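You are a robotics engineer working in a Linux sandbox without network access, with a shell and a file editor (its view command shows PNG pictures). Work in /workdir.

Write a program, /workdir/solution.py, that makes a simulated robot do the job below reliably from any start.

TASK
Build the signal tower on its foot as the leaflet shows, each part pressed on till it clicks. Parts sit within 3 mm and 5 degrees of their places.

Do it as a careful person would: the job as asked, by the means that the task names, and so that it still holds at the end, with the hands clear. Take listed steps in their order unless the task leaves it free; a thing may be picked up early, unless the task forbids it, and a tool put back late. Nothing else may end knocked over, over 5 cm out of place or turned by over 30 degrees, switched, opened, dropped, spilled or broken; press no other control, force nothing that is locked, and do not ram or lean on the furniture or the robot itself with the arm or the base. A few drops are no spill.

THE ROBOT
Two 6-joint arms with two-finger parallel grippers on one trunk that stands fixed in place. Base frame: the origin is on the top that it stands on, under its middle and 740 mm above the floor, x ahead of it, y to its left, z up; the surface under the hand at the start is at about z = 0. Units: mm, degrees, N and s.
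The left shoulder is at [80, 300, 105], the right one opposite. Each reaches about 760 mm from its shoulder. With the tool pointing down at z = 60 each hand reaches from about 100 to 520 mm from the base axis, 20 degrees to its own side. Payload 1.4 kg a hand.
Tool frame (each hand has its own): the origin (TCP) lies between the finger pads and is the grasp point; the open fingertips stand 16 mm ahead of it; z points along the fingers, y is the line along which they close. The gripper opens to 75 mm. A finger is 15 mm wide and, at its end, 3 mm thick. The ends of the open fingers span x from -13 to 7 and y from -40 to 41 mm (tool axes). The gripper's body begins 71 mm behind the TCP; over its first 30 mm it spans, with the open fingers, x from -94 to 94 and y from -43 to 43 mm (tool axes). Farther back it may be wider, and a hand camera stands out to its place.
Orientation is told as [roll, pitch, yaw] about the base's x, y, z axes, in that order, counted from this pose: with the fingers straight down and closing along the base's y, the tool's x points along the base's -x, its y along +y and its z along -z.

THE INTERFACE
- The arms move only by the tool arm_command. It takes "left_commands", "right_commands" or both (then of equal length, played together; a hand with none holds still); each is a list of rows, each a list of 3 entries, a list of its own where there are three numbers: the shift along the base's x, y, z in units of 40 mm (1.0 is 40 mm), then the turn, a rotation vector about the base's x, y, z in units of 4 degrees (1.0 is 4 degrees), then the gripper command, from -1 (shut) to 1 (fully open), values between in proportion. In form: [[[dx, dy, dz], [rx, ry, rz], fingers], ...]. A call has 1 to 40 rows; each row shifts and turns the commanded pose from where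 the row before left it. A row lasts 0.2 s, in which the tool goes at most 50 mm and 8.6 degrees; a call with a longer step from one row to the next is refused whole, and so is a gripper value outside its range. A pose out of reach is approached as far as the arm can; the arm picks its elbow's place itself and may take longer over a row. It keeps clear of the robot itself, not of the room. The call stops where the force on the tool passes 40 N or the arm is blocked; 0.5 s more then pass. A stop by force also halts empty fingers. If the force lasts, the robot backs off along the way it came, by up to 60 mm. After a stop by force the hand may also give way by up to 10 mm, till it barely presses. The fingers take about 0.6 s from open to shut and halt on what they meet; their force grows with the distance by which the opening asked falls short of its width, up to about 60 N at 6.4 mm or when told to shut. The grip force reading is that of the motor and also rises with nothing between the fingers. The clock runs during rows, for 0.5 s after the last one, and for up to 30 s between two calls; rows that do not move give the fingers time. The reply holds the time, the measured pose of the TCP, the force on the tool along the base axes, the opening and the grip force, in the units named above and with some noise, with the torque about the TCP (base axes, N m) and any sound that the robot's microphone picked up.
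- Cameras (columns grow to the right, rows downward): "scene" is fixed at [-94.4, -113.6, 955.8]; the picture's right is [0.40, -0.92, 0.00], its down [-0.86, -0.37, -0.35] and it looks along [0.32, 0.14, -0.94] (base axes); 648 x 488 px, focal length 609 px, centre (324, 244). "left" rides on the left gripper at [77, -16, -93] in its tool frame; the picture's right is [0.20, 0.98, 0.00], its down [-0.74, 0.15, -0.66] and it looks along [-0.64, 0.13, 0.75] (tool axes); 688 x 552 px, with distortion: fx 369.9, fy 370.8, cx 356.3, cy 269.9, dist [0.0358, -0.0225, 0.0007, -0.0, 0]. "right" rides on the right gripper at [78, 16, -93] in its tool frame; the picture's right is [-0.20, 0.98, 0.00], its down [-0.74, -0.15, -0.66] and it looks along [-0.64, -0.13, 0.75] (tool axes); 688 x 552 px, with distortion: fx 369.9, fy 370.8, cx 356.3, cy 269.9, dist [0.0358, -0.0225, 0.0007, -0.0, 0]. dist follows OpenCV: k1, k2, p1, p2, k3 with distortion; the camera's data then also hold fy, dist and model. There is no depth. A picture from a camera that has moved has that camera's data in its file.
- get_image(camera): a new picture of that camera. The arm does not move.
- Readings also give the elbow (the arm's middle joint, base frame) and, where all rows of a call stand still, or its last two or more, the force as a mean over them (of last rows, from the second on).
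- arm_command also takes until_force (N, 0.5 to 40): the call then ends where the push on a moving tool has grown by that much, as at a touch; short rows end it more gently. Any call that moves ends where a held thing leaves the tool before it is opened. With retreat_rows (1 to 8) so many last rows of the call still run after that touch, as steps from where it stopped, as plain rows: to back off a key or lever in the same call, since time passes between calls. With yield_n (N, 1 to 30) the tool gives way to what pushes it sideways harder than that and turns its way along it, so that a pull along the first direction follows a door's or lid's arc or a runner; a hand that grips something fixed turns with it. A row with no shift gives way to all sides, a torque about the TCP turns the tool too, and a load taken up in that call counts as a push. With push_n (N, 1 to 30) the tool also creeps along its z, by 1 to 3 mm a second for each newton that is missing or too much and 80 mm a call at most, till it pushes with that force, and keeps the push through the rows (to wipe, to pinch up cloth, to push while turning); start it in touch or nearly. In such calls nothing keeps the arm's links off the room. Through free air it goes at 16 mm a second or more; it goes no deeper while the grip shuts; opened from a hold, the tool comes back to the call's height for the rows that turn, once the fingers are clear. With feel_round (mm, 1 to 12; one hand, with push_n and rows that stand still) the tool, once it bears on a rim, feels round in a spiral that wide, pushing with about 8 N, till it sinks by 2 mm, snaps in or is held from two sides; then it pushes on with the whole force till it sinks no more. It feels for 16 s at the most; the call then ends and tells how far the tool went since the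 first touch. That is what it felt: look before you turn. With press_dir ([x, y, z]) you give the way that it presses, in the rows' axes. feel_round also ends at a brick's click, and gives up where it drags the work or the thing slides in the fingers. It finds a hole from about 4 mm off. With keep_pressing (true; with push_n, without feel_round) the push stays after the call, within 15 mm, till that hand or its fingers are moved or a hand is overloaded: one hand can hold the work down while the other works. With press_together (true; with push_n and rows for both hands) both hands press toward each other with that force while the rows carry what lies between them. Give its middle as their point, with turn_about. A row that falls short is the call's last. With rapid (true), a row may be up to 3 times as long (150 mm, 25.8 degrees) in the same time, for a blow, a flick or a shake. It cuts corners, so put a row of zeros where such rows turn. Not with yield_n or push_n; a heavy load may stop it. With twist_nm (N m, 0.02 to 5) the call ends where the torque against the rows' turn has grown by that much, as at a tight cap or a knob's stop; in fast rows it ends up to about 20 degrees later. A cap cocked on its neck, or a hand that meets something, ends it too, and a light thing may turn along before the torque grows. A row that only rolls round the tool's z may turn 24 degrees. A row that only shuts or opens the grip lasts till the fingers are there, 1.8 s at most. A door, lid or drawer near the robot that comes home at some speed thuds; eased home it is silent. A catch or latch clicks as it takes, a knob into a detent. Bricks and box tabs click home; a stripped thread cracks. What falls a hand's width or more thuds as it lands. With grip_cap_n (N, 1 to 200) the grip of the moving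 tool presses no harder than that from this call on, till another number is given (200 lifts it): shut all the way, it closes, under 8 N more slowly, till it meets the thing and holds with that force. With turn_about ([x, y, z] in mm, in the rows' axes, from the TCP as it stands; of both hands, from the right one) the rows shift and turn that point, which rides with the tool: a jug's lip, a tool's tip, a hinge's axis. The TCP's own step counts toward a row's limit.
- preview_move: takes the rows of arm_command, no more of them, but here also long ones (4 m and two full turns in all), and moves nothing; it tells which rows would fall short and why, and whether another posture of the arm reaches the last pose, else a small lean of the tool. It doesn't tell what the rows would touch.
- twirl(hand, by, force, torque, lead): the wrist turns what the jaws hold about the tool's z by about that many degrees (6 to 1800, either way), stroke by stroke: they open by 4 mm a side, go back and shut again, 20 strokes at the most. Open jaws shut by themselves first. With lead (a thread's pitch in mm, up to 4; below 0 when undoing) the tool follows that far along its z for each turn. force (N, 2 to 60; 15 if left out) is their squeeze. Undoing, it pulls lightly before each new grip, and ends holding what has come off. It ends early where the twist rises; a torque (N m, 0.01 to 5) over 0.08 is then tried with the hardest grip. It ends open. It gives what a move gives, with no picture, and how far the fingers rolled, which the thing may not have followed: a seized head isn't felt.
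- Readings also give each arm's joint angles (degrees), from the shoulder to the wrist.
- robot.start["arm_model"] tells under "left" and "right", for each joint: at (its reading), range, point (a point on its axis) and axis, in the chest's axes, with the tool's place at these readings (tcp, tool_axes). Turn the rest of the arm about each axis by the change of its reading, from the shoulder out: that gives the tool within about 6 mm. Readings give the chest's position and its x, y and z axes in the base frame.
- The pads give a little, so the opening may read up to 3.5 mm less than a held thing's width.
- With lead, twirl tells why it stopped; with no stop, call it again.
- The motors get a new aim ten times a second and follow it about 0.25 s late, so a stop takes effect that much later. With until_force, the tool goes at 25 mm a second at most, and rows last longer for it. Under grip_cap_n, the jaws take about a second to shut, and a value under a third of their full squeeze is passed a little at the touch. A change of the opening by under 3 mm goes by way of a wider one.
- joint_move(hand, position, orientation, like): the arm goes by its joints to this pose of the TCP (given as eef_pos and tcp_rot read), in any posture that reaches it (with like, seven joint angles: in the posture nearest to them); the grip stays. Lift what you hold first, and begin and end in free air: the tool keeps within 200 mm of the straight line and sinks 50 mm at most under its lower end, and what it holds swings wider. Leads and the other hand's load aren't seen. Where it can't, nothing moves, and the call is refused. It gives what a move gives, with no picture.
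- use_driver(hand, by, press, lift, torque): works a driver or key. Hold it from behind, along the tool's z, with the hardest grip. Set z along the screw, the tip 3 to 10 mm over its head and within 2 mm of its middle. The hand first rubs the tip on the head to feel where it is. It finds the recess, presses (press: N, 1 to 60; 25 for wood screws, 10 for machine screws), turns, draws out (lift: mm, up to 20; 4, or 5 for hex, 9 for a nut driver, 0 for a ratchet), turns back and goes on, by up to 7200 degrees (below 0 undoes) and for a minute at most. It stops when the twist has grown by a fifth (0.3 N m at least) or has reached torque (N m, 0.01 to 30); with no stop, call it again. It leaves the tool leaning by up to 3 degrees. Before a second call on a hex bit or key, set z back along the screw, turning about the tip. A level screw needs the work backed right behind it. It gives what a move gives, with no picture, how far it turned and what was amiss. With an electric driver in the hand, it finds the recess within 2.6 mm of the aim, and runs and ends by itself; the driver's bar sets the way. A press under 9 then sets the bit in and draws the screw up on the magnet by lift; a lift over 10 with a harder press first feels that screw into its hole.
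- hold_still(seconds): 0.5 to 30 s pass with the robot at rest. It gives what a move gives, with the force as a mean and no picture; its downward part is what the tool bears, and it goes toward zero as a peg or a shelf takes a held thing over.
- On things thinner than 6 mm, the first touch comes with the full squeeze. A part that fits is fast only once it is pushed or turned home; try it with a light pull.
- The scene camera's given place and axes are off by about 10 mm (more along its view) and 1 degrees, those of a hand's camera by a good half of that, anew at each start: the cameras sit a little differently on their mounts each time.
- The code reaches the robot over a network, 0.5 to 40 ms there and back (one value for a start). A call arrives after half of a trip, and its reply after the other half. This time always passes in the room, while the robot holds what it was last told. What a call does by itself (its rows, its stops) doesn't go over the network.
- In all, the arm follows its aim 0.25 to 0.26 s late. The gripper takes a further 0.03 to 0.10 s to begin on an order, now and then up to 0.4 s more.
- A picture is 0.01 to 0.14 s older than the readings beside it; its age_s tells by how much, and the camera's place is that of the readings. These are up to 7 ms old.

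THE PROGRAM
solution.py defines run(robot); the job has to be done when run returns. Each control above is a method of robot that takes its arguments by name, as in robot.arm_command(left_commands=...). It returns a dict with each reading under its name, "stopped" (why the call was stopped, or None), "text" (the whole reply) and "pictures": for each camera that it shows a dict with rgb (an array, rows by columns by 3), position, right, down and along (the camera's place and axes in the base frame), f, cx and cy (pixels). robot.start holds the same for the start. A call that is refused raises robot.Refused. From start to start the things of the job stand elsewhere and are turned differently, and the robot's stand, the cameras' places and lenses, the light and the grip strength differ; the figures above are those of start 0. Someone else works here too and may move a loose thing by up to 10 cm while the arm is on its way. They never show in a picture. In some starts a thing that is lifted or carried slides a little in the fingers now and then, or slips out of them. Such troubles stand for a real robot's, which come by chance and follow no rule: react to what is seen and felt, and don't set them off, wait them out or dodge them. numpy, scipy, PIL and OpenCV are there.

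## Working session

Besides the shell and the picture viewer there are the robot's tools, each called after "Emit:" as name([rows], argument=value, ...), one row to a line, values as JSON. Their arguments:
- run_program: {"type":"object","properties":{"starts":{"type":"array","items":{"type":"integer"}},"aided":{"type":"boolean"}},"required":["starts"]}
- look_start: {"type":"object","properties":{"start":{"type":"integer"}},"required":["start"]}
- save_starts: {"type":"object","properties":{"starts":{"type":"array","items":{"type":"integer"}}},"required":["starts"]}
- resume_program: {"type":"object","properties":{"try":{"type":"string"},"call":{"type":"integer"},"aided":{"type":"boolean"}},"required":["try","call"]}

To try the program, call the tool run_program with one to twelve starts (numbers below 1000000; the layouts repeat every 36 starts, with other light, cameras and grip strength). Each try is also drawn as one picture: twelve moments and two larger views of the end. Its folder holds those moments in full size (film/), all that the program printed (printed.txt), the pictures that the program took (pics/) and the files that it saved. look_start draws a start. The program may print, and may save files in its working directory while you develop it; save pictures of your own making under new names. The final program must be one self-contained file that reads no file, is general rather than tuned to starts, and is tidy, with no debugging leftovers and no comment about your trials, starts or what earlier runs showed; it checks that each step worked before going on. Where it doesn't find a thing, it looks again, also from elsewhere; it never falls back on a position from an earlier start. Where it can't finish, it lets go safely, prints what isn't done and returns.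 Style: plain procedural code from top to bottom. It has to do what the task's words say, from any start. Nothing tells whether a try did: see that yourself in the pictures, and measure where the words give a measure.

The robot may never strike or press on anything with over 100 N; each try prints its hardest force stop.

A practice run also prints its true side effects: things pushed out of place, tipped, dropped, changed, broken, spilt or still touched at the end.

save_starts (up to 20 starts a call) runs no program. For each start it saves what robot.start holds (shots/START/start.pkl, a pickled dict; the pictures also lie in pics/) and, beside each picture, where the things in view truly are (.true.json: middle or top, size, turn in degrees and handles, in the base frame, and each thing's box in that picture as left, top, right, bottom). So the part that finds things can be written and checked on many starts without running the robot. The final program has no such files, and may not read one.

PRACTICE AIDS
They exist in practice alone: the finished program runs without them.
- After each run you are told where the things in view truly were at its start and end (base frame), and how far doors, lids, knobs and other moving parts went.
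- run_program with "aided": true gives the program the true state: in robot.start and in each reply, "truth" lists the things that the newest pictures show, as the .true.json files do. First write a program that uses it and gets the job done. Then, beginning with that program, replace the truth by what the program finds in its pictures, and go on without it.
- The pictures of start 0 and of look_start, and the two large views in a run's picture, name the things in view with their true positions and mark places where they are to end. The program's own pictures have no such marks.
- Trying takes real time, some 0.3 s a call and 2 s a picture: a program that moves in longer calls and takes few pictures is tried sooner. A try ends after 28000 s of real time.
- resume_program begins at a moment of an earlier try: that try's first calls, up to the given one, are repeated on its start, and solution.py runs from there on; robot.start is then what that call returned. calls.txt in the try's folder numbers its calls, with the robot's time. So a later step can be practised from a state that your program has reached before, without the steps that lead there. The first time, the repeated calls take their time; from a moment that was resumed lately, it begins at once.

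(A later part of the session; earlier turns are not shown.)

```bash
cd /workdir && cat src/c_fit.py src/d_find.py
```

```text
# ---------------------------------------------------------------- fitting shapes to pictures

def view_of(picture):
    """A picture with its camera, ready for measuring."""
    u, _, vt = np.linalg.svd(np.array([picture['right'], picture['down'], picture['along']], float))
    image = cv2.GaussianBlur(np.log(picture['rgb'].astype(np.float32) + 25), (0, 0), 0.8)
    return dict(image=image, mask=np.zeros(image.shape[:2], np.float32),
                p=np.array(picture['position'], float), R=u @ vt,
                f=np.array([picture['f'], picture.get('fy', picture['f'])]),
                c=np.array([picture['cx'], picture['cy']]) - 0.5,
                dist=np.array(picture.get('dist', np.zeros(5)), float))


def project(view, P):
    Q = (P - view['p']) @ view['R'].T
    x, y = Q[..., 0] / np.maximum(Q[..., 2], 5), Q[..., 1] / np.maximum(Q[..., 2], 5)
    k1, k2, p1, p2, k3 = view['dist']
    r2 = np.minimum(x * x + y * y, 2)
    k = 1 + r2 * (k1 + r2 * (k2 + r2 * k3))
    bent = [x * k + 2 * p1 * x * y + p2 * (r2 + 2 * x * x), y * k + p1 * (r2 + 2 * y * y) + 2 * p2 * x * y]
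    return np.stack(bent, -1) * view['f'] + view['c']


def sample(image, uv, outside=None):
    """The image's values at any array of pixel positions."""
    flat = uv.reshape(-1, 2).astype(np.float32)
    grid = np.vstack([flat, np.zeros((-len(flat) % 1024, 2), np.float32)]).reshape(-1, 1024, 2)
    border = cv2.BORDER_REPLICATE if outside is None else cv2.BORDER_CONSTANT
    out = cv2.remap(image, grid, None, cv2.INTER_LINEAR, borderMode=border, borderValue=outside or 0)
    return out.reshape(-1, *image.shape[2:])[:len(flat)].reshape(*uv.shape[:-1], *image.shape[2:])


def in_sight(view, uv):
    return sample(view['mask'], uv, outside=1) < 0.01


def masked(view, P):
    """The view with the hull of these points blanked out."""
    mask = view['mask'].copy()
    cv2.fillConvexPoly(mask, cv2.convexHull(project(view, P).astype(np.int32)), 1)
    return dict(view, mask=mask)


def circle(r, z, step=2.0, x=0, y=0):
    """Points (x, y, z) and tangents along a level circle."""
    t = np.linspace(0, 2 * np.pi, max(int(2 * np.pi * r / step), 8), endpoint=False)
    return np.c_[x + r * np.cos(t), y + r * np.sin(t), 0 * t + z, -np.sin(t), np.cos(t), 0 * t]


def line(a, b, step=2.0):
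    d = np.subtract(b, a)
    count = max(int(norm(d) / step), 1)
    return np.c_[a + np.outer((np.arange(count) + 0.5) / count, d), np.tile(unit(d), (count, 1))]


def polygon(corners, step):
    return np.vstack([line(corners[i - 1], corners[i], step) for i in range(len(corners))])


def tower_shape(count):
    """The visible top of a tower of so many parts, with its origin on the next seat."""
    names = (['foot'] + ORDER[:count])[-4:]
    shape = dict(solids=[], rings=[])
    z = -sum(kind_of(name)['rise'] for name in names)
    for name in names:
        kind, shown = kind_of(name), None if name == names[-1] else 1
        shape['solids'] += [(r, low + z, high + z) for r, low, high in kind['solids'][:shown]]
        shape['rings'] += [(r, height + z) for r, height in kind['rings'][:shown]]
        if name == 'foot':
            corners = np.array([(1, 1), (-1, 1), (-1, -1), (1, -1)])
            screws = [circle(4.45, z + 6.2, 1.5, *(32.5 * corner)) for corner in corners]
            plate = polygon(np.c_[39.7 * corners, np.full(4, z + 5.8)], 4)
            label = polygon(np.c_[corners * [4.6, 20.4] - [28.3, 0], np.full(4, z + 6)], 3)
            shape['marks'] = np.vstack(screws + [plate, label])
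        z += kind['rise']
    return shape


def with_dome(E, eye, step, radius, height, middle):
    """Edge points with the skyline of a flattened ball on top of them, less those that the ball hides."""
    scale, rim = np.array([radius, radius, height]), E[:, 2].max()
    e = (eye - middle * UP) / scale
    skyline = circle(np.sqrt(1 - 1 / (e @ e)), 1 / norm(e), step / radius).reshape(-1, 2, 3)
    skyline = skyline @ between(UP, unit(e)).T * scale
    skyline = np.c_[skyline[:, 0] + middle * UP, unit(skyline[:, 1])]
    shown = (E[:, 2] < rim) | (E[:, :2] @ eye[:2] > 0) | ((E[:, :3] - middle * UP) / scale @ e > 1)
    return np.vstack([E[shown], skyline[skyline[:, 2] > rim]])


def outline(shape, eye, step):
    """Points and tangents of the edges of a shape that show from eye (in the shape's own frame)."""
    lines = [circle(r, z, step) for r, z in shape['rings']] + [shape.get('marks', np.zeros((0, 6)))]
    for r, low, high in shape['solids']:
        half = np.arccos(r / max(norm(eye[:2]), r))
        for t in np.arctan2(eye[1], eye[0]) + np.array([-half, half]):
            x, y = r * np.cos(t), r * np.sin(t)
            lines.append(line((x, y, low + 0.5), (x, y, high - 0.5), step))
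    E = np.vstack(lines)
    if 'dome' in shape:
        E = with_dome(E, eye, step, *shape['dome'])
    P, ray = E[:, :3], eye - E[:, :3] + 1e-6
    a, b = norm(ray[:, :2]) ** 2, (ray[:, :2] * P[:, :2]).sum(1)
    shown = np.ones(len(E), bool)
    for r, low, high in shape['solids']:
        root = np.sqrt(np.maximum(b * b - a * (norm(P[:, :2]) ** 2 - (r - 0.3) ** 2), 0))
        ends = (np.array([[low + 0.1], [high - 0.3]]) - P[:, 2]) / ray[:, 2]
        enter = np.maximum(np.maximum((-b - root) / a, ends.min(0)), 1e-3)
        shown &= np.minimum((root - b) / a, ends.max(0)) < enter + 1e-3
    return E[shown]


def edge_pixels(view, E):
    """Where these edge points are in the picture, and the normals of the edges there."""
    uv = project(view, E[:, :3])
    along = unit(project(view, E[:, :3] + 0.2 * E[:, 3:]) - uv)
    return uv, along[:, ::-1] * [1, -1]


def placed(view, shape, p, R, step=2.0):
    """The edge points of a shape at a pose that are in sight: in space, in pixels, and their normals."""
    E = outline(shape, (view['p'] - p) @ R, step)
    E = np.c_[E[:, :3] @ R.T + p, E[:, 3:] @ R.T]
    uv, normal = edge_pixels(view, E)
    keep = in_sight(view, uv)
    return E[keep, :3], uv[keep], normal[keep]


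def nearest_edges(view, uv, normal, reach):
    """For each pixel, how far along its normal the best edge lies, and how strong that is."""
    offsets = np.arange(-reach - 1.5, reach + 1.6, 0.5)
    across = uv[:, None] + normal[:, None] * offsets[:, None]
    along = normal[:, None, ::-1] * [1, -1]
    profile = sum(sample(view['image'], across + s * along) for s in (-1.5, 0, 1.5)) / 3
    slope, offsets = norm(profile[:, 2:] - profile[:, :-2]), offsets[2:-2]
    before, here, after = slope[:, :-2], slope[:, 1:-1], slope[:, 2:]
    worth = np.sqrt(here) * ((here >= after) & (here > before)) * np.exp(-0.5 * (offsets / (0.6 * reach + 0.5)) ** 2)
    best = np.arange(len(uv)), worth.argmax(1)
    curve = np.minimum(before[best] - 2 * here[best] + after[best], -1e-6)
    offset = offsets[best[1]] + 0.25 * np.clip((before[best] - after[best]) / curve, -1, 1)
    return offset, here[best] * (worth[best] > 0)


def refine(view, shape, p, R, guess, spread, step=2.0):
    """Draws a shape onto the picture's edges; spread tells how far each number of the pose may be from the guess."""
    stiffness = 1 / np.array(spread, float) ** 2
    for reach in (2.5, 2, 1.5, 1.5, 1.5):
        P, uv, normal = placed(view, shape, p, R, step)
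        if len(P) < 20:
            return dict(p=p, R=R, share=0, score=0)
        offset, strength = nearest_edges(view, uv, normal, reach)
        moves = np.array([0 * P + e for e in np.eye(3)] + [np.cross(e, P - p) * np.pi / 180 for e in R.T])
        J = ((project(view, P + 0.1 * moves) - uv) * normal).sum(2).T * 10
        back, x = np.r_[guess[0] - p, turn_of(R.T @ guess[1])], np.zeros(6)
        for _ in range(6):
            weight = 0.5 * np.clip(strength / 0.1, 0, 1) ** 2 / (1 + ((offset - J @ x) / (0.5 * reach)) ** 2) ** 2
            x = np.linalg.solve(J.T @ (J * weight[:, None]) + np.diag(stiffness),
                                J.T @ (weight * offset) + stiffness * back)
        p, R = p + x[:3], R @ turn(x[3:])
    miss = np.abs(offset - J @ x)
    votes = np.sqrt(np.minimum(strength / 0.25, 1)) / (1 + (miss / 0.75) ** 2)
    return dict(p=p, R=R, share=np.mean((miss < 0.9) & (strength > 0.025)),
                score=(votes.sum() - 0.3 * stiffness @ (back - x) ** 2) / np.sqrt(len(P)))


def edge_scores(view, image, uv, normal, reach):
    """From -1 to 1: how well the picture's edges run across these normals."""
    along = normal[..., ::-1] * [1, -1]
    good, bad = (norm(sample(image, uv + reach * d) - sample(image, uv - reach * d)) for d in (normal, along))
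    return (good - bad) / (good + bad + 0.06) * in_sight(view, uv)


def rough_places(view, shape, p, R, span, depth):
    """The few places within span sideways and depth along its axis where a shape suits the picture best."""
    P, _, normal = placed(view, shape, p, R, 3.0)
    if len(P) < 15:
        return []
    pitch = max(2, span / 60)
    steps = np.arange(-span, span + 0.1, pitch)
    shifts = np.array([(x, y, z) for z in np.linspace(-depth, depth, 1 + 2 * int(np.ceil(depth / 9)))
                       for x in steps for y in steps if x * x + y * y <= span * span]) @ R.T
    pixels = pitch * view['f'][0] / norm(p - view['p'])
    image = cv2.GaussianBlur(view['image'], (0, 0), max(0.35 * pixels, 0.3))
    scores = edge_scores(view, image, project(view, P + shifts[:, None]), normal, max(pixels / 2, 1)).mean(1)
    places = []
    while len(places) < 5 and scores.max() > -1:
        places.append(p + shifts[scores.argmax()])
        scores[norm(np.cross(p + shifts - places[-1], unit(places[-1] - view['p']))) < 3 * pitch] = -1
    return places


def edge_windows(view):
    """For eight directions and each pixel, the window round it of how much an edge runs across that direction."""
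    gx, gy = cv2.Sobel(view['image'], -1, 1, 0, ksize=1), cv2.Sobel(view['image'], -1, 0, 1, ksize=1)
    xx, xy, yy = ((a * b) @ np.ones(3, np.float32) for a, b in ((gx, gx), (gx, gy), (gy, gy)))
    maps = []
    for t in np.arange(8) * np.pi / 4:
        bias = (xx - yy) / 2 * float(np.cos(t)) + xy * float(np.sin(t))
        slope = np.sqrt(np.abs((xx + yy) / 2 + bias)) - np.sqrt(np.abs((xx + yy) / 2 - bias))
        ridge = np.sqrt(np.clip((slope - cv2.GaussianBlur(np.maximum(slope, 0), (0, 0), 2)) / 0.15, 0, 1))
        maps.append(np.pad(cv2.GaussianBlur(ridge, (0, 0), 0.8) * (1 - view['mask']), WINDOW))
    return np.lib.stride_tricks.sliding_window_view(np.array(maps), (2 * WINDOW + 1,) * 2, axis=(1, 2))


def close_poses(view, windows, shape, p, R, depth, tilt):
    """Tries a shape at all distances, tilts and small shifts near a pose: the best (score, p, R) of each distance."""
    P, _, normal = placed(view, shape, p, R, 3.0)
    if len(P) < 15:
        return []
    direction = np.round(np.arctan2(normal[:, 1], normal[:, 0]) * 8 / np.pi).astype(int) % 8
    steps, middle = np.linspace(-tilt, tilt, 7), P.mean(0)
    spins = steps[1::2] if 'marks' in shape else [0]
    turns = turn([R @ (a, b, c) for a in steps for b in steps for c in spins if np.hypot(a, b) < 1.1 * tilt])
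    poses = []
    for far in np.linspace(-depth, depth, 11):
        centre = middle + far * unit(middle - view['p'])
        uv = project(view, centre + (P - middle) @ turns.transpose(0, 2, 1))
        uv = np.clip(uv.round(), 0, np.subtract(view['mask'].shape[::-1], 1)).astype(int)
        scores = np.array([windows[direction, v, u].sum(0) for u, v in uv.transpose(0, 2, 1)])
        k, v, u = np.unravel_index(scores.argmax(), scores.shape)
        ray = unit(centre - view['p'])
        moves = unit(view['R'][:2] - np.outer(view['R'][:2] @ ray, ray))
        shift = np.linalg.solve((project(view, centre + moves) - project(view, centre)).T, [u - WINDOW, v - WINDOW])
        poses.append((scores.max() / np.sqrt(len(P)), centre + shift @ moves + turns[k] @ (p - middle), turns[k] @ R))
    return poses


def locate(view, shape, p, R, span, tilt):
    """The best fit of a shape that lies within span (mm) and tilt (degrees) of a guessed pose."""
    windows, depth = edge_windows(view), min(span, 18)
    places = rough_places(view, shape, p, R, span, depth) if span > 6 else []
    poses = sum((close_poses(view, windows, shape, place, R, depth, tilt) for place in places + [p]), [])
    fits = [refine(view, shape, *start[1:], (p, R), [span / 4] * 3 + [tilt / 4] * 3)
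            for start in sorted(poses, key=lambda start: -start[0])[:5]]
    return max(fits, key=lambda fit: fit['score'], default=dict(p=p, R=R, share=0, score=0))


# ---------------------------------------------------------------- finding the things

USUAL_EDGES = dict(base=0.65, lamp=0.48, lens=0.6, buzzer=0.45, cap=0.72)   # of a part in full view
HUES = dict(red=(2, -1, -1), yellow=(1.3, 0.7, -2), green=(-1.6, 1.9, -0.3))


def ring_maps(view, xs, ys):
    """For each kind, how well its main edges fit at each place of a grid on the table."""
    step = xs[1] - xs[0]
    dx, dy = np.meshgrid(*[np.arange(-16, 17) * step] * 2, indexing='ij')
    angle, maps = 2 * np.arctan2(dy, dx), {}

    def ring(r, z):
        if (r, z) not in maps:
            uv = project(view, np.stack(np.meshgrid(xs, ys, z, indexing='ij'), -1)[:, :, 0])
            gx, gy = np.gradient(cv2.GaussianBlur(sample(view['image'], uv), (0, 0), 0.6), axis=(0, 1))
            scale = in_sight(view, uv) / ((gx * gx + gy * gy).sum(2) + 0.03 ** 2)
            kernel = np.exp(-0.5 * ((np.hypot(dx, dy) - r) / 1.5) ** 2)
            fields = (gx * gx - gy * gy).sum(2) * scale, (2 * gx * gy).sum(2) * scale
            maps[r, z] = sum(cv2.filter2D(field, -1, kernel * wave(angle) / kernel.sum())
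                             for field, wave in zip(fields, (np.cos, np.sin)))
        return maps[r, z]

    return {kind: (ring(25, 0) + ring(25, KINDS[kind]['solids'][0][2]) + ring(20, top)) / 3
            for kind, top in (('base', 27), ('lamp', 15), ('lens', 35), ('cap', 15))}


def above(value, limit, width):
    """A soft test of value > limit, from 0 to 1."""
    return np.clip(0.5 + (value - limit) / (2 * width), 0, 1)


def judge(view, kind, p):
    """How well the colours suit each part of this kind standing at p: name -> 0 to 1."""
    eye, top, height = view['p'] - p, KINDS[kind]['solids'][0][2], KINDS[kind]['height']

    def colours(*rings, near_side=False):
        P = np.vstack([circle(r, z)[:, :3] for r, z in rings])
        if near_side:
            P = P[unit(P[:, :2]) @ unit(eye[:2]) > 0.2]
        uv = project(view, P + p)
        return sample(view['image'], uv)[in_sight(view, uv)]

    table = colours((35, 0), (41, 0), near_side=True)
    skin = np.vstack([colours((22.5, top), (18, top + 4)), colours((25, top / 3), (25, top / 1.5), near_side=True)])
    middle, band = colours((3, height - 1)), colours((10, height - 1))
    if min(len(table), len(skin), len(middle), len(band)) < 5:
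        return {}
    table, skin, middle, band = (c - np.median(table, 0) for c in (table, skin, middle, band))
    light, middle_light, band_light = (np.median(c.mean(1)) for c in (skin, middle, band))
    if kind == 'base':
        return {'black base': above(-light, 0.3, 0.1) * above(0.25, np.ptp(np.median(skin, 0)), 0.08)
                * above(band_light - light, 0.2, 0.1)}
    if kind in ('buzzer', 'cap'):
        red, _, blue = np.median(band, 0)
        grey = above(0.16, np.ptp(np.median(band, 0)), 0.05) * above(0.14, np.median(np.abs(table)), 0.05)
        white = above(band_light + 2 * (red - blue), 0.11, 0.05)
        if kind == 'cap':
            return {'white cap': grey * white}
        return {'grey buzzer': grey * (1 - white) * above(0.03, light, 0.04) * above(band_light, -0.25, 0.08)}
    tint = np.median(skin[np.argsort(np.ptp(skin, axis=1))[-len(skin) // 3:]], 0)
    vivid = np.ptp(tint)
    filled = above(np.ptp(np.median(middle, 0)) / (vivid + 0.05), 0.45, 0.15) * above(middle_light - light, -0.1, 0.1)
    hue = max(HUES, key=lambda colour: unit(np.array(HUES[colour])) @ tint)
    if kind == 'lamp':
        return {hue + ' lamp': filled * above(np.ptp(np.median(skin, 0)), 0.2, 0.08)}
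    hollow = (1 - filled) * above(-middle_light, 0.2, 0.1)
    glare = 0.8 * above(light, 0, 0.1) * above(0.2, vivid, 0.05)        # hides the colour of a lens
    return {colour + ' lens': hollow * max(glare, (colour == hue) * above(vivid, 0.12, 0.08)) for colour in HUES}


def find_parts(view, low, high):
    """The upright parts that a view shows between two corners of the table: name -> (score, place)."""
    xs, ys = np.arange(low[0], high[0], 2.0), np.arange(low[1], high[1], 2.0)
    grid = np.stack(np.meshgrid(xs, ys, 0, indexing='ij'), -1)[:, :, 0]
    maps = ring_maps(view, xs, ys)
    maps['buzzer'] = maps['base']
    peaks, readings, found = np.max(list(maps.values()), 0), [], {}
    for _ in range(16):
        if peaks.max() < 0.3:
            break
        distance = norm(grid - grid.reshape(-1, 3)[peaks.argmax()])
        peaks[distance < 48] = 0
        for kind, scores in maps.items():
            p = grid[distance < 30][scores[distance < 30].argmax()]
            p = refine(view, KINDS[kind], p, np.eye(3), (p, np.eye(3)), (10, 10, 1, 0.3, 0.3, 1), 3.0)['p']
            uv, normal = edge_pixels(view, outline(KINDS[kind], view['p'] - p, 2.0) + np.r_[p, 0, 0, 0])
            reach = max(1, 0.7 * view['f'][0] / norm(p - view['p']))
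            edges = edge_scores(view, view['image'], uv, normal, reach).mean() / USUAL_EDGES[kind]
            readings += [(suits * edges, name, p * [1, 1, 0]) for name, suits in judge(view, kind, p).items()]
    for score, name, p in sorted(readings, key=lambda reading: -reading[0]):
        if score > 0.55 and name not in found and all(norm(p - other) > 48 for _, other in found.values()):
            found[name] = score, p
    return found


def board_corners(board):
    """The corners of a leaflet's face; board is the middle of its front edge (x, y) and its yaw."""
    depth, half, height = BOARD
    face = np.array([(0, -half, 0), (0, half, 0), (depth, half, height), (depth, -half, height)])
    return face @ turn(board[2] * UP).T + [board[0], board[1], 0]


def find_board(view, y_low, y_high):
    """The best fit of a standing leaflet, by its edges and its warm paper: (score, board)."""
    shifts = np.array([(x, y, 0) for x in range(310, 560, 4) for y in range(y_low, y_high, 8)])
    best = (0, None)
    for yaw in range(-9, 10, 2):
        corners = board_corners((0, 0, yaw))
        E = polygon(corners, 24)
        inward = np.cross(unit(np.cross(corners[1] - corners[0], corners[3] - corners[0])), E[:, 3:])
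        inner, outer = (project(view, E[:, :3] + s * inward + shifts[:, None]) for s in (6, -6))
        step = sample(view['image'], inner) - sample(view['image'], outer)
        votes = np.clip((step[..., 0] - step[..., 2]) / 0.08, -1, 1) + np.clip(step.mean(2) / 0.15, -0.3, 0.5)
        scores = (votes * in_sight(view, inner) * in_sight(view, outer)).mean(1)
        if scores.max() > best[0]:
            best = scores.max(), (*shifts[scores.argmax(), :2], yaw)
    return best


def without_robot(view, hands):
    """The view with the robot's fixed parts and these arms blanked out."""
    for x, y in [(0, 0)] + [arm_base(hand) for hand in HANDS]:
        view = masked(view, np.vstack([circle(36, z, 8, x, y)[:, :3] for z in (0, 90)]))
    for hand in hands:
        centres, radii = body(hand, joint_angles(hand)[None], S['reply'][hand + '_finger_gap'])
        for p, r in zip(centres[0], radii):
            depth = (p - view['p']) @ view['R'][2]
            if depth > 2 * r:
                cv2.circle(view['mask'], project(view, p).astype(int).tolist(), int(0.6 * r * view['f'][0] / depth), 1, -1)
    return view
```

```bash
cd /workdir && cat src/e_move.py src/f_look.py
```

```text
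# ---------------------------------------------------------------- moving

def reading(hand):
    """The TCP and the tool's axes as the motors tell them."""
    R = Rotation.from_euler('xyz', S['reply'][hand + '_tcp_rot'], degrees=True).as_matrix() @ DOWN
    return np.array(S['reply'][hand + '_eef_pos']), R


def pose(hand):
    """The TCP and the tool's axes, set right by what the hand's camera saw last."""
    (p, R), (offset, bend) = reading(hand), S['error'][hand]
    return p + offset, R @ bend


def ask(control, **arguments):
    """Calls a control of the robot, and counts the joints that are heard to click home or to let go."""
    try:
        reply = getattr(S['robot'], control)(**arguments)
    except S['robot'].Refused as refusal:
        raise RuntimeError(f'the robot refused a call: {refusal}') from None
    heard = ' '.join(re.findall(r'heard:(.*)', reply['text']))
    S['clicks'] += heard.count('snap') - heard.count('pop')
    return reply


def send(hand, shifts, turns):
    """Plays rows of shifts and turns, and checks that the arm got through with what it holds."""
    grip = 2 * S['grip'][hand] / OPEN - 1
    rows = [[(shift / 40).tolist(), (spin / 4).tolist(), grip] for shift, spin in zip(shifts, turns)]
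    S['hand'] = hand
    for first in range(0, len(rows), 40):
        S['reply'] = ask('arm_command', **{hand + '_commands': rows[first:first + 40]})
        if S['held'] and S['held']['hand'] == hand and S['reply'][hand + '_finger_gap'] < 40:
            lost, S['held'] = S['held']['name'], None
            raise RuntimeError(f'the {lost} slipped out of the fingers')
        if S['reply']['stopped']:
            raise RuntimeError(f"the {hand} arm stopped: {S['reply']['stopped']}")


def nudge(hand, shift, spin=(0, 0, 0), pace=15):
    """Moves the commanded pose in a straight line, by at most pace a row."""
    count = 1 + int(max(norm(shift) / pace, norm(spin) / 4))
    send(hand, [np.divide(shift, count)] * count, [np.divide(spin, count)] * count)


def reach(hand, p, R, within=1.5, pace=15):
    """Goes straight to a pose, and makes up for what the soft joints fall short or overshoot."""
    p_now, R_now = pose(hand)
    nudge(hand, p - p_now, turn_of(R @ R_now.T), pace)
    for _ in range(5):
        miss = p - pose(hand)[0]
        if norm(miss[:2]) < within and abs(miss[2]) < max(within, 1.2):
            break
        if norm(miss) > 15 or S['reply'][hand + '_force'][2] > 12:
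            raise RuntimeError(f'something holds the {hand} hand back')
        nudge(hand, 0.7 * miss, pace=1.5)


def fingers(hand, gap):
    S['grip'][hand] = gap
    send(hand, np.zeros((3, 3)), np.zeros((3, 3)))


def go_to_angles(hand, goal, lean):
    held = S['held'] if S['held'] and S['held']['hand'] == hand else None
    load = None
    if held:
        P = np.vstack([circle(15, z, 15)[:, :3] for z in (10, kind_of(held['name'])['height'] - 10)])
        load = np.c_[P @ held['R'].T + held['p'], np.full(len(P), 10)]
    path = route(hand, goal, lean, load)
    if path is None:
        raise RuntimeError(f'the {hand} arm has no clear way')
    _, _, p, R = forward(hand, path)
    effort = np.maximum(norm(np.diff(p, axis=0)) / 28, norm(turn_of(R[1:] @ R[:-1].transpose(0, 2, 1))) / 6)
    progress = np.r_[0, np.cumsum(effort + 1e-6)]
    times = np.linspace(0, progress[-1], 2 + int(progress[-1]))
    _, _, p, R = forward(hand, np.transpose([np.interp(times, progress, column) for column in path.T]))
    p[0], R[0] = pose(hand)
    send(hand, np.diff(p, axis=0), turn_of(R[1:] @ R[:-1].transpose(0, 2, 1)))


def park(hand):
    if norm((joint_angles(hand) - S['park'][hand]) * REACH_OF_JOINTS) > 30:
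        go_to_angles(hand, S['park'][hand], 20)


def travel(hand, p, yaw, lean):
    """Takes the fingertips to a point above the low things, with the other arm out of the way."""
    park(other_hand(hand))
    R = attitude(yaw, lean)
    angles, slack = inverse(hand, (p - R @ PAD)[None], R[None])
    if slack[0] < 0:
        raise RuntimeError(f'the {hand} hand does not reach {p.round()}')
    go_to_angles(hand, angles[0], lean)


# ---------------------------------------------------------------- looking

# Corners of a finger (x, y beyond its pad, z), and its edges that the hand's camera shows:
# (corner, corner, 1 on the camera's side or -1 on the other, number of points).
FINGER = np.array([[4.9, 17.3, -36.1], [4.5, 7.3, -11], [4.2, 2.6, 16.8], [3.3, 0.1, 16.9], [-7.8, 0.6, 18],
                   [-20.7, 0.7, 4], [-43.5, 2.2, -21.2], [-6.6, -0.1, 16.3], [-19, -0.1, 2], [-36.7, 1.1, -17.7]])
FINGER_EDGES = [(0, 1, 1, 14), (1, 2, 1, 12), (2, 3, 1, 3), (3, 7, 1, 4), (7, 8, 1, 10), (8, 9, 1, 10),
                (0, 1, -1, 14), (1, 2, -1, 12), (2, 3, -1, 3), (3, 4, -1, 5), (4, 5, -1, 10), (5, 6, -1, 8)]


def calibrate(hand, picture):
    """Finds where the hand's camera truly sits in the tool frame, from the outline of the open fingers."""
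    view, (p, R) = view_of(picture), reading(hand)
    view.update(p=(view['p'] - p) @ R, R=view['R'] @ R)
    E = []
    for a, b, side, count in FINGER_EDGES:
        side *= HANDS[hand]
        edge = line(FINGER[a], FINGER[b], norm(FINGER[b] - FINGER[a]) / (count + 0.1))
        edge[:, 1] += S['reply'][hand + '_finger_gap'] / 2
        E.append(edge * [1, side, 1, -side, -1, -side])
    E = np.vstack(E)

    def moved(x):
        return dict(view, p=view['p'] + x[:3], R=view['R'] @ turn(x[3:]).T)

    uv, normal = edge_pixels(view, E)
    shifts = np.array([(u, v) for u in range(-45, 46, 2) for v in range(-45, 46, 2)])
    outer, inner = (sample(view['image'].mean(2), uv + shifts[:, None] + s * normal) for s in (3, -3))
    shift = shifts[np.clip(outer - inner, -0.3, 0.3).mean(1).argmax()]
    x = np.r_[-shift @ view['R'][:2] * norm(view['p']) / view['f'][0], 0, 0, 0]
    stiffness = 1 / np.array([3.5, 3.5, 3.5, 0.5, 0.5, 0.5]) ** 2
    for span in (10, 8, 6, 4, 3, 2, 2, 1.5):
        uv, normal = edge_pixels(moved(x), E)
        offset, strength = nearest_edges(view, uv, normal, span)
        J = np.transpose([((project(moved(x + 0.01 * d), E[:, :3]) - uv) * normal).sum(1) * 100 for d in np.eye(6)])
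        weight = np.clip(strength / 0.15, 0, 1) ** 2 / (1 + (offset / (0.4 * span)) ** 2)
        x += np.linalg.solve(J.T @ (J * weight[:, None]) + np.diag(stiffness), J.T @ (weight * offset) - stiffness * x)
    S['mount'][hand] = moved(x)['p'], moved(x)['R']


def on_hand(view, hand):
    """The view with its camera where the hand now is."""
    (p, R), (place, axes) = pose(hand), S['mount'][hand]
    return dict(view, p=p + R @ place, R=axes @ R.T)


def look(hand):
    return on_hand(view_of(ask('get_image', camera=hand)['pictures'][hand]), hand)


def level(hand, fit, known, axes):
    """Sets the hand's pose right by a fitted upright thing whose place is known along some axes; gives that place."""
    (p, R), (offset, bend) = pose(hand), S['error'][hand]
    righting = between(fit['R'][:, 2], UP)
    place = p + righting @ (fit['p'] - p)
    shift = (known - place) * axes
    S['error'][hand] = offset + shift, turn(turn_of(bend @ R.T @ righting @ R))
    return place + shift


def note(found):
    """Takes sightings of parts on the table into the map."""
    done = ORDER[:S['built']] + ([S['held']['name']] if S['held'] else [])
    for name, (score, p) in found.items():
        news = name not in S['parts'] and all(norm(q - p) > 35 for q in S['parts'].values())
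        if name not in done and norm(p - S['foot']) > 55 and (score > 0.85 or news):
            S['parts'] = {other: q for other, q in S['parts'].items() if norm(q - p) > 35}
            S['parts'][name] = p
            S['right limit'] = min(S['right limit'], p[1] - 150)


def table_only(view, hands):
    """The view without the robot, the leaflets and the tower."""
    view = without_robot(view, hands)
    for board in S['boards']:
        view = masked(view, board_corners(board))
    return masked(view, np.vstack([circle(RADIUS, z, 8)[:, :3] for z in (0, tower_height(S['built']))]) + S['foot'])


def scene_view():
    view = view_of(ask('get_image', camera='scene')['pictures']['scene'])
    return dict(view, p=view['p'] + S['scene shift'])


def scan_scene():
    """Adds to the map what the scene camera shows, except where a hand has seen better."""
    found = find_parts(table_only(scene_view(), list(HANDS)), *TABLE)
    note({name: (score, p) for name, (score, p) in found.items()
          if not any(name == wrong and norm(p - q) < 30 for wrong, q in S['not there'])})


def scan_below(hand, view):
    p = pose(hand)[0][:2]
    note(find_parts(table_only(view, [hand]), p - 230, p + 230))


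def see_part(hand, view, name, span):
    """Measures a part on the table with the hand's camera, and gives its place."""
    kind = name.split()[-1]
    fit = locate(view, KINDS[kind], S['parts'][name], np.eye(3), span, 6 if span > 10 else 2)
    if fit['share'] < 0.55 or span > 10 and judge(view, kind, fit['p']).get(name, 0) < 0.5:
        S['not there'].append((name, S['parts'].pop(name)))
        scan_below(hand, view)
        raise RuntimeError(f'the {name} is not where it was')
    S['parts'][name] = level(hand, fit, np.zeros(3), UP)
    return S['parts'][name]


def see_held(hand, view):
    """Measures how the part sits in the fingers; gives the view without it."""
    held, (p, R) = S['held'], pose(hand)
    for span, tilt in ((4, 2), (16, 12)):
        fit = locate(view, kind_of(held['name']), p + R @ held['p'], R @ held['R'], span, tilt)
        if fit['share'] > 0.65:
            break
    if fit['share'] < 0.45:
        raise RuntimeError(f"the {held['name']} does not show between the fingers")
    held.update(p=(fit['p'] - p) @ R, R=turn(turn_of(R.T @ fit['R'])))
    r, low, high = kind_of(held['name'])['solids'][0]
    return masked(view, np.vstack([circle(r + 1, z)[:, :3] for z in (low - 1, high)]) @ fit['R'].T + fit['p'])


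def see_tower(hand, view, count, span):
    """Measures the top of a tower of so many parts, and sets the hand's pose right by it."""
    seat = S['foot'] + seat_height(count) * UP
    fit = locate(view, tower_shape(count), seat, np.eye(3), span, 6 if span > 10 else 1.5)
    if fit['share'] < 0.55 and span < 100:
        return see_tower(hand, view, count, 2.5 * span)
    if fit['share'] < 0.55:
        raise RuntimeError('the top of the tower does not show')
    return level(hand, fit, seat, 1)
```

```bash
cd /workdir && cat src/g_job.py; cat dev/wrap.py dev/build.py dev/r2.py dev/lib.py
```

```text
# ---------------------------------------------------------------- planning

def others(*names):
    return [p for name, p in S['parts'].items() if name not in names]


def table_stances(hand, name, place, count, parts, leans=TABLE_LEANS):
    return stances(hand, place, (kind_of(name)['grasp'] + 2, HOVER), leans, count, parts)


def tower_stances(hand, count, leans=TOWER_LEANS):
    kind = kind_of(ORDER[count])
    heights = (seat_height(count) + kind['grasp'], tower_height(count) + kind['grasp'] + 25)
    return stances(hand, S['foot'], heights, leans, count - 1 if count else 0, others(*ORDER[:count + 1]))


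def direct_plan(name, place):
    """The best (comfort, hand, heading, lean) to take a part from a place onto the tower in its turn."""
    count, plans = ORDER.index(name), []
    for hand in HANDS:
        drops = tower_stances(hand, count)
        if drops:
            grasps = table_stances(hand, name, place, count, others(*ORDER[:count + 1]), list(drops))
            plans += [(comfort + drops[lean][0], hand, yaw, lean) for lean, (comfort, yaw) in grasps.items()]
    return max(plans, default=None)


def free_spots(name):
    """Free places on the table in front of the robot, the roomiest and handiest first."""
    foot, spots = S['foot'], []
    for p in (np.array([x, y, 0.0]) for x in range(100, 421, 20) for y in range(-300, 241, 20)):
        room = min([norm(p - q) for q in others(name)] + [norm(p - foot) - 45]
                   + [norm(p[:2] - q) - 70 for q in [(0, 0)] + [arm_base(hand) for hand in HANDS]]
                   + [to_board(p, board) + 20 for board in S['boards']])
        if room > 80:
            spots.append((min(room, 110) - norm(p - foot) / 10, p))
    return [p for _, p in sorted(spots, key=lambda spot: -spot[0])]


def interim_spot(hand, name, leans):
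    """A place (with heading and lean) where this hand can put a part down for it to go onto the tower later."""
    for p in free_spots(name)[:120]:
        drops = table_stances(hand, name, p, S['built'], others(name), leans)
        if drops and direct_plan(name, p):
            lean = max(drops, key=lambda lean: drops[lean][0])
            return p, drops[lean][1], lean
    return None


def relay_plan(name):
    """The best (comfort, hand, heading, lean) to move a part to a handier place."""
    grasps = [(comfort, hand, yaw, lean) for hand in HANDS for lean, (comfort, yaw)
              in table_stances(hand, name, S['parts'][name], S['built'], others(name)).items()]
    return next((plan for plan in sorted(grasps, reverse=True) if interim_spot(plan[1], name, [plan[3]])), None)


# ---------------------------------------------------------------- the steps of the job

def search(names):
    """Looks from more and more places till these parts are all on the map."""
    scan_scene()
    spots = [np.array([x, y, 0.0]) for x in (200, 340, 40) for y in (-160, 160, -330, 330, 0, -460, 460)]
    for spot in spots:
        if all(name in S['parts'] for name in names):
            return
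        hand = 'left' if spot[1] > 0 else 'right'
        views = stances(hand, spot, (125,), (0, 10), S['built'], None)
        if views:
            lean = max(views, key=lambda lean: views[lean][0])
            fingers(hand, OPEN)
            travel(hand, spot + 125 * UP, views[lean][1], lean)
            scan_scene()
            scan_below(hand, look(hand))


def find_fixtures():
    """Finds the leaflets and the foot in the scene camera's picture; tells whether both showed."""
    view = without_robot(scene_view(), HANDS)
    score, board = find_board(view, -320, 240)
    if score < 0.3:
        return False
    score, next_board = find_board(view, 520, 900)
    S['boards'] = [np.array(board), np.array(next_board if score > 0.4 else (board[0] - 50, 580, 0))]
    view, shape = masked(view, board_corners(board)), tower_shape(0)
    fits = [refine(view, shape, p, np.eye(3), (p, np.eye(3)), (10, 10, 1, 0.3, 0.3, 3))
            for p in rough_places(view, shape, np.array([250, 0, seat_height(0)]), np.eye(3), 220, 0)]
    foot = max(fits, key=lambda fit: fit['score'])
    S['foot'] = foot['p'] * [1, 1, 0]
    return foot['share'] > 0.55


def survey():
    """Finds the leaflets, the foot and the parts, and ties the scene camera and both hands to the foot."""
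    if not find_fixtures():
        for hand, side in HANDS.items():
            nudge(hand, (-130, -40 * side, 60))
        if not find_fixtures():
            raise RuntimeError('the leaflet or the foot does not show')
    scan_scene()
    for hand in HANDS:
        park(hand)
    scan_scene()
    for hand in HANDS:
        travel(hand, S['foot'] + 90 * UP, bearing(hand, S['foot']), 15)
        see_tower(hand, look(hand), 0, 70)
        share = 0.5 if hand == 'right' else 1
        shift = S['error'][hand][0] * [-share, -share, 0]
        S['error'] = {side: (offset + shift * offset.any(), bend) for side, (offset, bend) in S['error'].items()}
        S['scene shift'], S['foot'] = S['scene shift'] + shift, S['foot'] + shift
        S['boards'] = [board + shift for board in S['boards']]
        S['parts'] = {name: p + shift for name, p in S['parts'].items()}
    search(ORDER)


def grasp(hand, name, place, R):
    """Lowers the open fingers round a part that stands at a place, and shuts them on it."""
    lean = tilt_of(R @ DOWN)
    reach(hand, place + grasp_height(name, lean) * UP - R @ PAD, R, 1.2, 8)
    p, R = pose(hand)
    fingers(hand, 0)
    if not 44 < S['reply'][hand + '_finger_gap'] < 53:
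        raise RuntimeError(f'the fingers did not close on the {name}')
    S['held'] = dict(hand=hand, name=name, p=(place - p) @ R, R=R.T)


def held_lean():
    """How the fingers lean when the part that they hold is upright."""
    x, _, z = S['held']['R'][:, 2]
    return np.degrees(np.arctan2(-x, -z))


def pick(hand, name, yaw, lean):
    """Takes a part from the table."""
    R = attitude(yaw, lean)
    S['grip'][hand] = OPEN
    travel(hand, S['parts'][name] + HOVER * UP, yaw, lean)
    place = see_part(hand, look(hand), name, 36)
    for height in (kind_of(name)['height'] + 10, grasp_height(name, lean) + 5):
        p, goal = pose(hand)[0], place + height * UP - R @ PAD
        if norm((goal - p)[:2]) > 5:
            reach(hand, np.r_[goal[:2], p[2]], R, 4)
        reach(hand, goal, R, 2.5)
        place = see_part(hand, look(hand), name, 6)
    grasp(hand, name, place, R)
    del S['parts'][name]
    nudge(hand, HOVER * UP)
    see_held(hand, look(hand))


def bring_held(hand, target, within):
    """Moves the held part, upright, to stand at target."""
    held, (_, R) = S['held'], pose(hand)
    if tilt_of(R @ held['R']) > 1:
        R = between(R @ held['R'][:, 2], UP) @ R
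    reach(hand, target - R @ held['p'], R, within, 8)


def let_go(hand):
    S['held'] = None
    fingers(hand, 66)


def put_down(hand, place, yaw):
    """Sets the held part down on a free place of the table."""
    name = S['held']['name']
    travel(hand, place + (HOVER + kind_of(name)['grasp']) * UP, yaw, held_lean())
    see_held(hand, look(hand))
    bring_held(hand, place + 12 * UP, 2)
    bring_held(hand, place + 1 * UP, 2)
    let_go(hand)
    S['parts'][name] = place
    nudge(hand, HOVER * UP)
    see_part(hand, look(hand), name, 16)


def mount(hand, yaw):
    """Lines the held part up with the tower and lets it go onto the spigot.

    The part does not touch the tower while it is gripped, for a push from the side opens the joints below.
    """
    count, name = S['built'], S['held']['name']
    top, last = tower_height(count) - seat_height(count), 7.5
    travel(hand, S['foot'] + (tower_height(count) + kind_of(name)['grasp'] + 28) * UP, yaw, held_lean())
    seat = see_tower(hand, see_held(hand, look(hand)), count, 30)
    for height in [top + 9] + [13] * (top > 5) + [last] * 5:
        bring_held(hand, seat + height * UP, 0.6 if height == last else 2)
        see_tower(hand, see_held(hand, look(hand)), count, 4)
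        p, R = pose(hand)
        off = p + R @ S['held']['p'] - seat
        if height == last and norm(off[:2]) < 1 and off[2] < last + 2 and tilt_of(R @ S['held']['R']) < 2:
            break
    let_go(hand)
    S['built'] += 1


def see_top(hand):
    """Lifts the fingers over the part that was put on last, and measures it."""
    count, (p, R) = S['built'], pose(hand)
    name = ORDER[count - 1]
    reach(hand, S['foot'] + (tower_height(count) + 10) * UP - R @ TIP, R, 3, 8)
    fingers(hand, 33 if name.endswith('lens') else 0)
    fit = locate(look(hand), kind_of(name), S['foot'] + (seat_height(count - 1) + 1) * UP, np.eye(3), 8, 6)
    return fit


def press(hand, fit):
    """Presses on the tower's top with the fingertips till its joints have clicked."""
    top, R = fit['p'] + kind_of(ORDER[S['built'] - 1])['height'] * fit['R'][:, 2], pose(hand)[1]
    reach(hand, top + 4 * UP - R @ TIP, R, 1.2, 4)
    force = S['reply'][hand + '_force'][2]
    for _ in range(14):
        if S['clicks'] >= S['built'] or S['reply'][hand + '_force'][2] - force > 14:
            break
        nudge(hand, -1.2 * UP)
    nudge(hand, 30 * UP, pace=6)


def next_step():
    """Does the next thing that the job needs."""
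    held = S['held']
    if held:
        hand, name, lean = held['hand'], held['name'], held_lean()
        drops = tower_stances(hand, S['built'], [lean]) if name == ORDER[S['built']] else None
        if drops:
            mount(hand, drops[lean][1])
            press(hand, see_top(hand))
        else:
            place, yaw, _ = interim_spot(hand, name, [lean])
            put_down(hand, place, yaw)
        return
    name = ORDER[S['built']]
    search([name])
    S['slack'] = 7
    for later in ORDER[S['built']:]:
        if later in S['parts'] and not direct_plan(later, S['parts'][later]):
            plan = relay_plan(later)
            if plan:
                name = later
                break
    else:
        plan = direct_plan(name, S['parts'][name])
    if plan is None:
        raise RuntimeError(f'no hand can get at the {name}')
    pick(plan[1], name, *plan[2:])
    S['slack'] = 2


def back_off():
    """After a mishap: opens empty fingers and lifts the hand that moved last."""
    hand = S['hand']
    if not S['held']:
        fingers(hand, OPEN)
    if pose(hand)[0][2] < max(90, tower_height(S['built']) + 50):
        nudge(hand, 50 * UP, pace=10)


def begin(robot):
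    S.update({'robot': robot, 'reply': robot.start, 'model': robot.start['arm_model'], 'mount': {}, 'park': {},
              'error': dict.fromkeys(HANDS, (np.zeros(3), np.eye(3))), 'grip': dict.fromkeys(HANDS, OPEN),
              'parts': {}, 'not there': [], 'scene shift': np.zeros(3), 'right limit': -395,
              'built': 0, 'clicks': 0, 'held': None, 'slack': 7, 'hand': 'left'})
    for hand, yaw in (('left', 20), ('right', 0)):
        R = attitude(yaw, 20)
        p = np.r_[arm_base(hand), 190] + turn(yaw * UP)[:, 0] * 210
        S['park'][hand] = inverse(hand, p[None], R[None])[0][0]


def run(robot):
    begin(robot)
    for hand in HANDS:
        calibrate(hand, robot.start['pictures'][hand])
    survey()
    failures = 0
    while S['built'] < len(ORDER) and failures < 4:
        try:
            next_step()
        except RuntimeError as trouble:
            print(trouble)
            failures += 1
            back_off()
    for hand in HANDS:
        park(hand)


# ======================= development wrapper
import pickle, time, traceback
_D = dict(calls=0, pics=0, looks=[], cps={})
_f = lambda a, n=1: str(np.round(np.asarray(a, float), n).tolist()).replace(', ', ',')
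def _log(*a):
    with open('log.txt', 'a') as o: print(f"[{_D['calls']}]", *a, file=o)
def _snap(): return pickle.dumps({k: v for k, v in S.items() if k not in ('robot', 'reply')})
class _Spy:
    def __init__(s, r): s.r = r; s.start = r.start; s.Refused = r.Refused
    def __getattr__(s, n):
        def call(**k):
            out = getattr(s.r, n)(**k); _D['calls'] += 1
            if n == 'get_image':
                _D['pics'] += 1
                _D['looks'].append(dict(call=_D['calls'], cam=k['camera'], S=_snap(), pic={a: b for a, b in out['pictures'][k['camera']].items() if a != 'rgb'},
                    jpg=cv2.imencode('.png', out['pictures'][k['camera']]['rgb'])[1], truth=out.get('truth'), reply={a: b for a, b in S['reply'].items() if a not in ('pictures', 'truth', 'arm_model')}))
                with open('looks.pkl', 'ab') as o: pickle.dump(_D['looks'].pop(), o)
                t = [(x['name'][:9], x['centre'], x['foot_top_z'][0], x['tilt']) for x in out.get('truth') or [] if 'foot' in S and 'tilt' in x and norm(np.array(x['centre'][:2]) - S['foot'][:2]) < 45 and k['camera'] != 'scene']
                _log('   pic', k['camera'], *sorted(t, key=lambda x: x[2])[-2:])
            elif n == 'arm_command':
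                h = 'left' if 'left_commands' in k else 'right'
                extra = [l[:200] for l in out['text'].split('\n') if not l.startswith(('left_', 'right_', 'chest', 'time_s')) and 'joints allow' not in l]
                _log('   mv', h[0], len(k[h + '_commands']), _f(40 * np.sum([r[0] for r in k[h + '_commands']], 0)), '>', _f(out[h + '_eef_pos']), _f(out[h + '_tcp_rot']), 'F', _f(out[h + '_force']), 'g', out[h + '_finger_gap'], *extra)
                if extra and not extra == ['heard: snap']: print(f"[{_D['calls']}]", *extra)
            return out
        return call
def _trace(name, after=None, before=None):
    if name not in globals(): return
    fn = globals()[name]
    def w(*a, **k):
        if before: before(*a, **k)
        out = fn(*a, **k)
        if after: after(out, *a, **k)
        return out
    globals()[name] = w
def _cp():
    _D['cps'][_D['calls']] = _snap(); pickle.dump(_D['cps'], open('cps.pkl', 'wb'))
def _rel(h):
    if not S['held']: return ''
    p, R = pose(h)
    return 'off ' + _f(p + R @ S['held']['p'] - S['foot'] - seat_height(S['built']) * UP) + ' tilt ' + _f(np.degrees((R @ S['held']['R'][:, 2])[:2]))
_err = lambda h: f"err {_f(S['error'][h][0])} bend {_f(turn_of(S['error'][h][1]))}"
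_trace('locate', lambda o, v, sh, p, R, *a: _log('  locate', a, 'share %.2f %.1f' % (o['share'], o['score']), 'd', _f(o['p'] - p), 'tilt', _f(np.degrees((o['R'][:, 2] - R[:, 2])[:2]))))
_trace('see_part', lambda o, h, v, n, s: _log('  see_part', n, _f(o), _err(h)))
_trace('see_held', lambda o, h, *a: _log('  held', _f(S['held']['p']), _f(np.degrees(S['held']['R'][:2, 2]))))
_trace('see_tower', lambda o, h, *a: _log('  tower', _err(h), _rel(h)))
_trace('note', lambda o, f: _log('  note', *[f'{n}:{s:.2f}{_f(p[:2], 0)}' for n, (s, p) in f.items()]))
for _n in ('survey', 'search', 'pick', 'mount', 'press', 'grasp', 'see_top', 'back_off', 'put_down', 'park', 'travel', 'repair', 'reseat', 'recover', 'fasten', 'lay_up', 'stand_up'):
    _trace(_n, before=lambda *a, _n=_n: (_log(_n.upper(), *[_f(x) if isinstance(x, (np.ndarray, float)) else x for x in a if not isinstance(x, dict) and np.ndim(x) < 2]), _cp()))
_trace('next_step', before=lambda: (_cp(), _log('STEP built', S['built'], 'clicks', S['clicks'])))
_run = run
_print = print
def print(*a, **k):
    _print(*a, **k)
    if 'file' not in k: _log('PRINT', *a)
def run(robot):
    t = time.time()
    try:
        if RESUME:
            S.update(pickle.loads(RESUME)); _D['calls'] = RESUME_CALL
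            S['robot'] = _Spy(robot); S['reply'] = robot.start
            if 'left_eef_pos' not in robot.start: S['reply'] = robot.hold_still(seconds=0.5)
            exec(RESUME_CODE, globals())
        else:
            _run(_Spy(robot))
    finally:
        _print('END built', S.get('built'), 'clicks', S.get('clicks'), 'calls', _D['calls'], 'pics', _D['pics'], 'real %.0f' % (time.time() - t), 'cpu %.0f' % time.process_time())
"""build.py [final] | build.py resume TRY CALL CODEFILE"""
import sys,glob,pickle
src=''.join(open(f).read() for f in sorted(glob.glob('/workdir/src/[a-z]_*.py')))
if sys.argv[1:]!=['final']:
    if sys.argv[1:2]==['resume']:
        c=int(sys.argv[3]);st=pickle.load(open(sys.argv[2]+'/cps.pkl','rb'))[c]
        src+=f"\nRESUME={st!r}\nRESUME_CALL={c}\nRESUME_CODE={open(sys.argv[4]).read()!r}\n"
    else: src+="\nRESUME=None\n"
    src+=open('/workdir/dev/wrap.py').read()
compile(src,'s','exec');open('/workdir/solution.py','w').write(src)
hand='left'
K=np.array([400,400,400,10,10,10.])
def tap(hand):
    pts,ax,p,R=(a[0] for a in forward(hand,joint_angles(hand)[None]))
    tip=p+R@TIP
    J=np.cross(ax,tip-pts)
    dq=-J[:,2]/K
    v=dq@J; w=np.degrees(dq@ax)
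    s=-1/v[2]
    return v*s, w*s, np.degrees(dq)*s, (dq@np.cross(ax,p-pts))*s
fit=see_top(hand)
top=fit['p']+37*fit['R'][:,2];R=pose(hand)[1]
v,w,dq,vt=tap(hand);_print(v,w,dq)
reach(hand,top-4*v-R@TIP,R,1.2,4)
rows=[]
for i in range(22):
    nudge(hand,vt,w)
    r=S['reply'];_print(i,_f(joint_angles(hand)[1:4]),_f(r['left_eef_pos']),_f(r['left_force']),S['clicks'])
    pts,ax,p,R=(a[0] for a in forward(hand,joint_angles(hand)[None]))
    rows.append(np.r_[joint_angles(hand),np.cross(ax,p-pts)@r['left_force']/1000+ax@r['left_moment']])
rows=np.array(rows);e=np.outer(np.arange(22),dq)-rows[:,:6]
_print('K',[round(-np.polyfit(np.radians(e[:,j]),rows[:,6+j],1)[0],1) for j in range(6)])
look(hand)
nudge(hand,-22*vt,-22*w,3);nudge(hand,15*UP)
import glob,pickle,json,numpy as np,cv2,sys,time
src=''.join(open(f).read() for f in sorted(glob.glob('/workdir/src/[a-z]_*.py')))
exec(compile(src,'sol','exec'),globals())
STARTS=sorted(int(f.split('/')[-2]) for f in glob.glob('/workdir/shots/*/start.pkl'))
def load(s):
    st=pickle.load(open(f'/workdir/shots/{s}/start.pkl','rb'));S.clear();S['reply']=st;S['model']=st['arm_model'];S['error']=dict.fromkeys(HANDS,(np.zeros(3),np.eye(3)));return st
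def truth(s,cam='scene'):
    return json.load(open(f'/workdir/shots/{s}/pics/000_{cam}.true.json'))['things']
def short(n):
    return {'black terminal base':'black base','white top cap':'white cap'}.get(n,n.replace(' unit',''))
def mont(ims,out='/workdir/dev/v.png',cols=4,sc=0.7):
    ims=[cv2.resize(i,None,fx=sc,fy=sc,interpolation=cv2.INTER_AREA if sc<1 else cv2.INTER_CUBIC) for i in ims]
    H=max(i.shape[0] for i in ims);W=max(i.shape[1] for i in ims)
    rows=(len(ims)+cols-1)//cols
    o=np.zeros((rows*H,cols*W,3),np.uint8)
    for k,i in enumerate(ims): o[k//cols*H:k//cols*H+i.shape[0],k%cols*W:k%cols*W+i.shape[1]]=i
    cv2.imwrite(out,o[:,:,::-1])
def looks(run):
    out={}
    with open(glob.glob(f'/workdir/runs/{run}*/looks.pkl')[0],'rb') as f:
        while 1:
            try: l=pickle.load(f)
            except EOFError: return out
            out[l['call']]=l
def restore(l):
    S.clear();S.update(pickle.loads(l['S']));S['reply']=l['reply'];pic=dict(l['pic'],rgb=cv2.imdecode(l['jpg'],1))
    v=view_of(pic);v['rgb']=pic['rgb']
    return dict(v,p=v['p']+S['scene shift']) if l['cam']=='scene' else on_hand(v,l['cam'])
def draw(v,items,sc=2.5,half=120,txt=''):
    """items: (view,shape,fit)"""
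    D=[]
    for w,sh,f in items:
        P,uv,n=placed(w,sh,f['p'],f['R']);off,g=nearest_edges(w,uv,n,1.5);D.append((uv,(np.abs(off)<.9)&(g>.025)))
    U=np.vstack([d[0] for d in D]);c=((U.min(0)+U.max(0))/2).round()
    M=np.array([[-sc,0,sc*(c[0]+half)],[0,-sc,sc*(c[1]+half)]],float)
    im=cv2.warpAffine((255*(v['rgb']/255.)**0.7).astype(np.uint8),M,(int(2*half*sc),int(2*half*sc)),flags=cv2.INTER_CUBIC)
    for uv,ok in D:
        for u,o in zip(uv@M[:,:2].T+M[:,2],ok): cv2.circle(im,(int(u[0]*8),int(u[1]*8)),8,(0,255,255) if o else (255,0,255),-1,cv2.LINE_AA,3)
    cv2.putText(im,txt,(5,20),0,.6,(255,255,0),2)
    return im
def raw(l,sc=1):
    im=cv2.imdecode(l['jpg'],1);im=np.ascontiguousarray(im if l['cam']=='scene' else im[::-1,::-1]);cv2.putText(im,str(l['call']),(5,25),0,0.8,(255,255,0),2);return im
```

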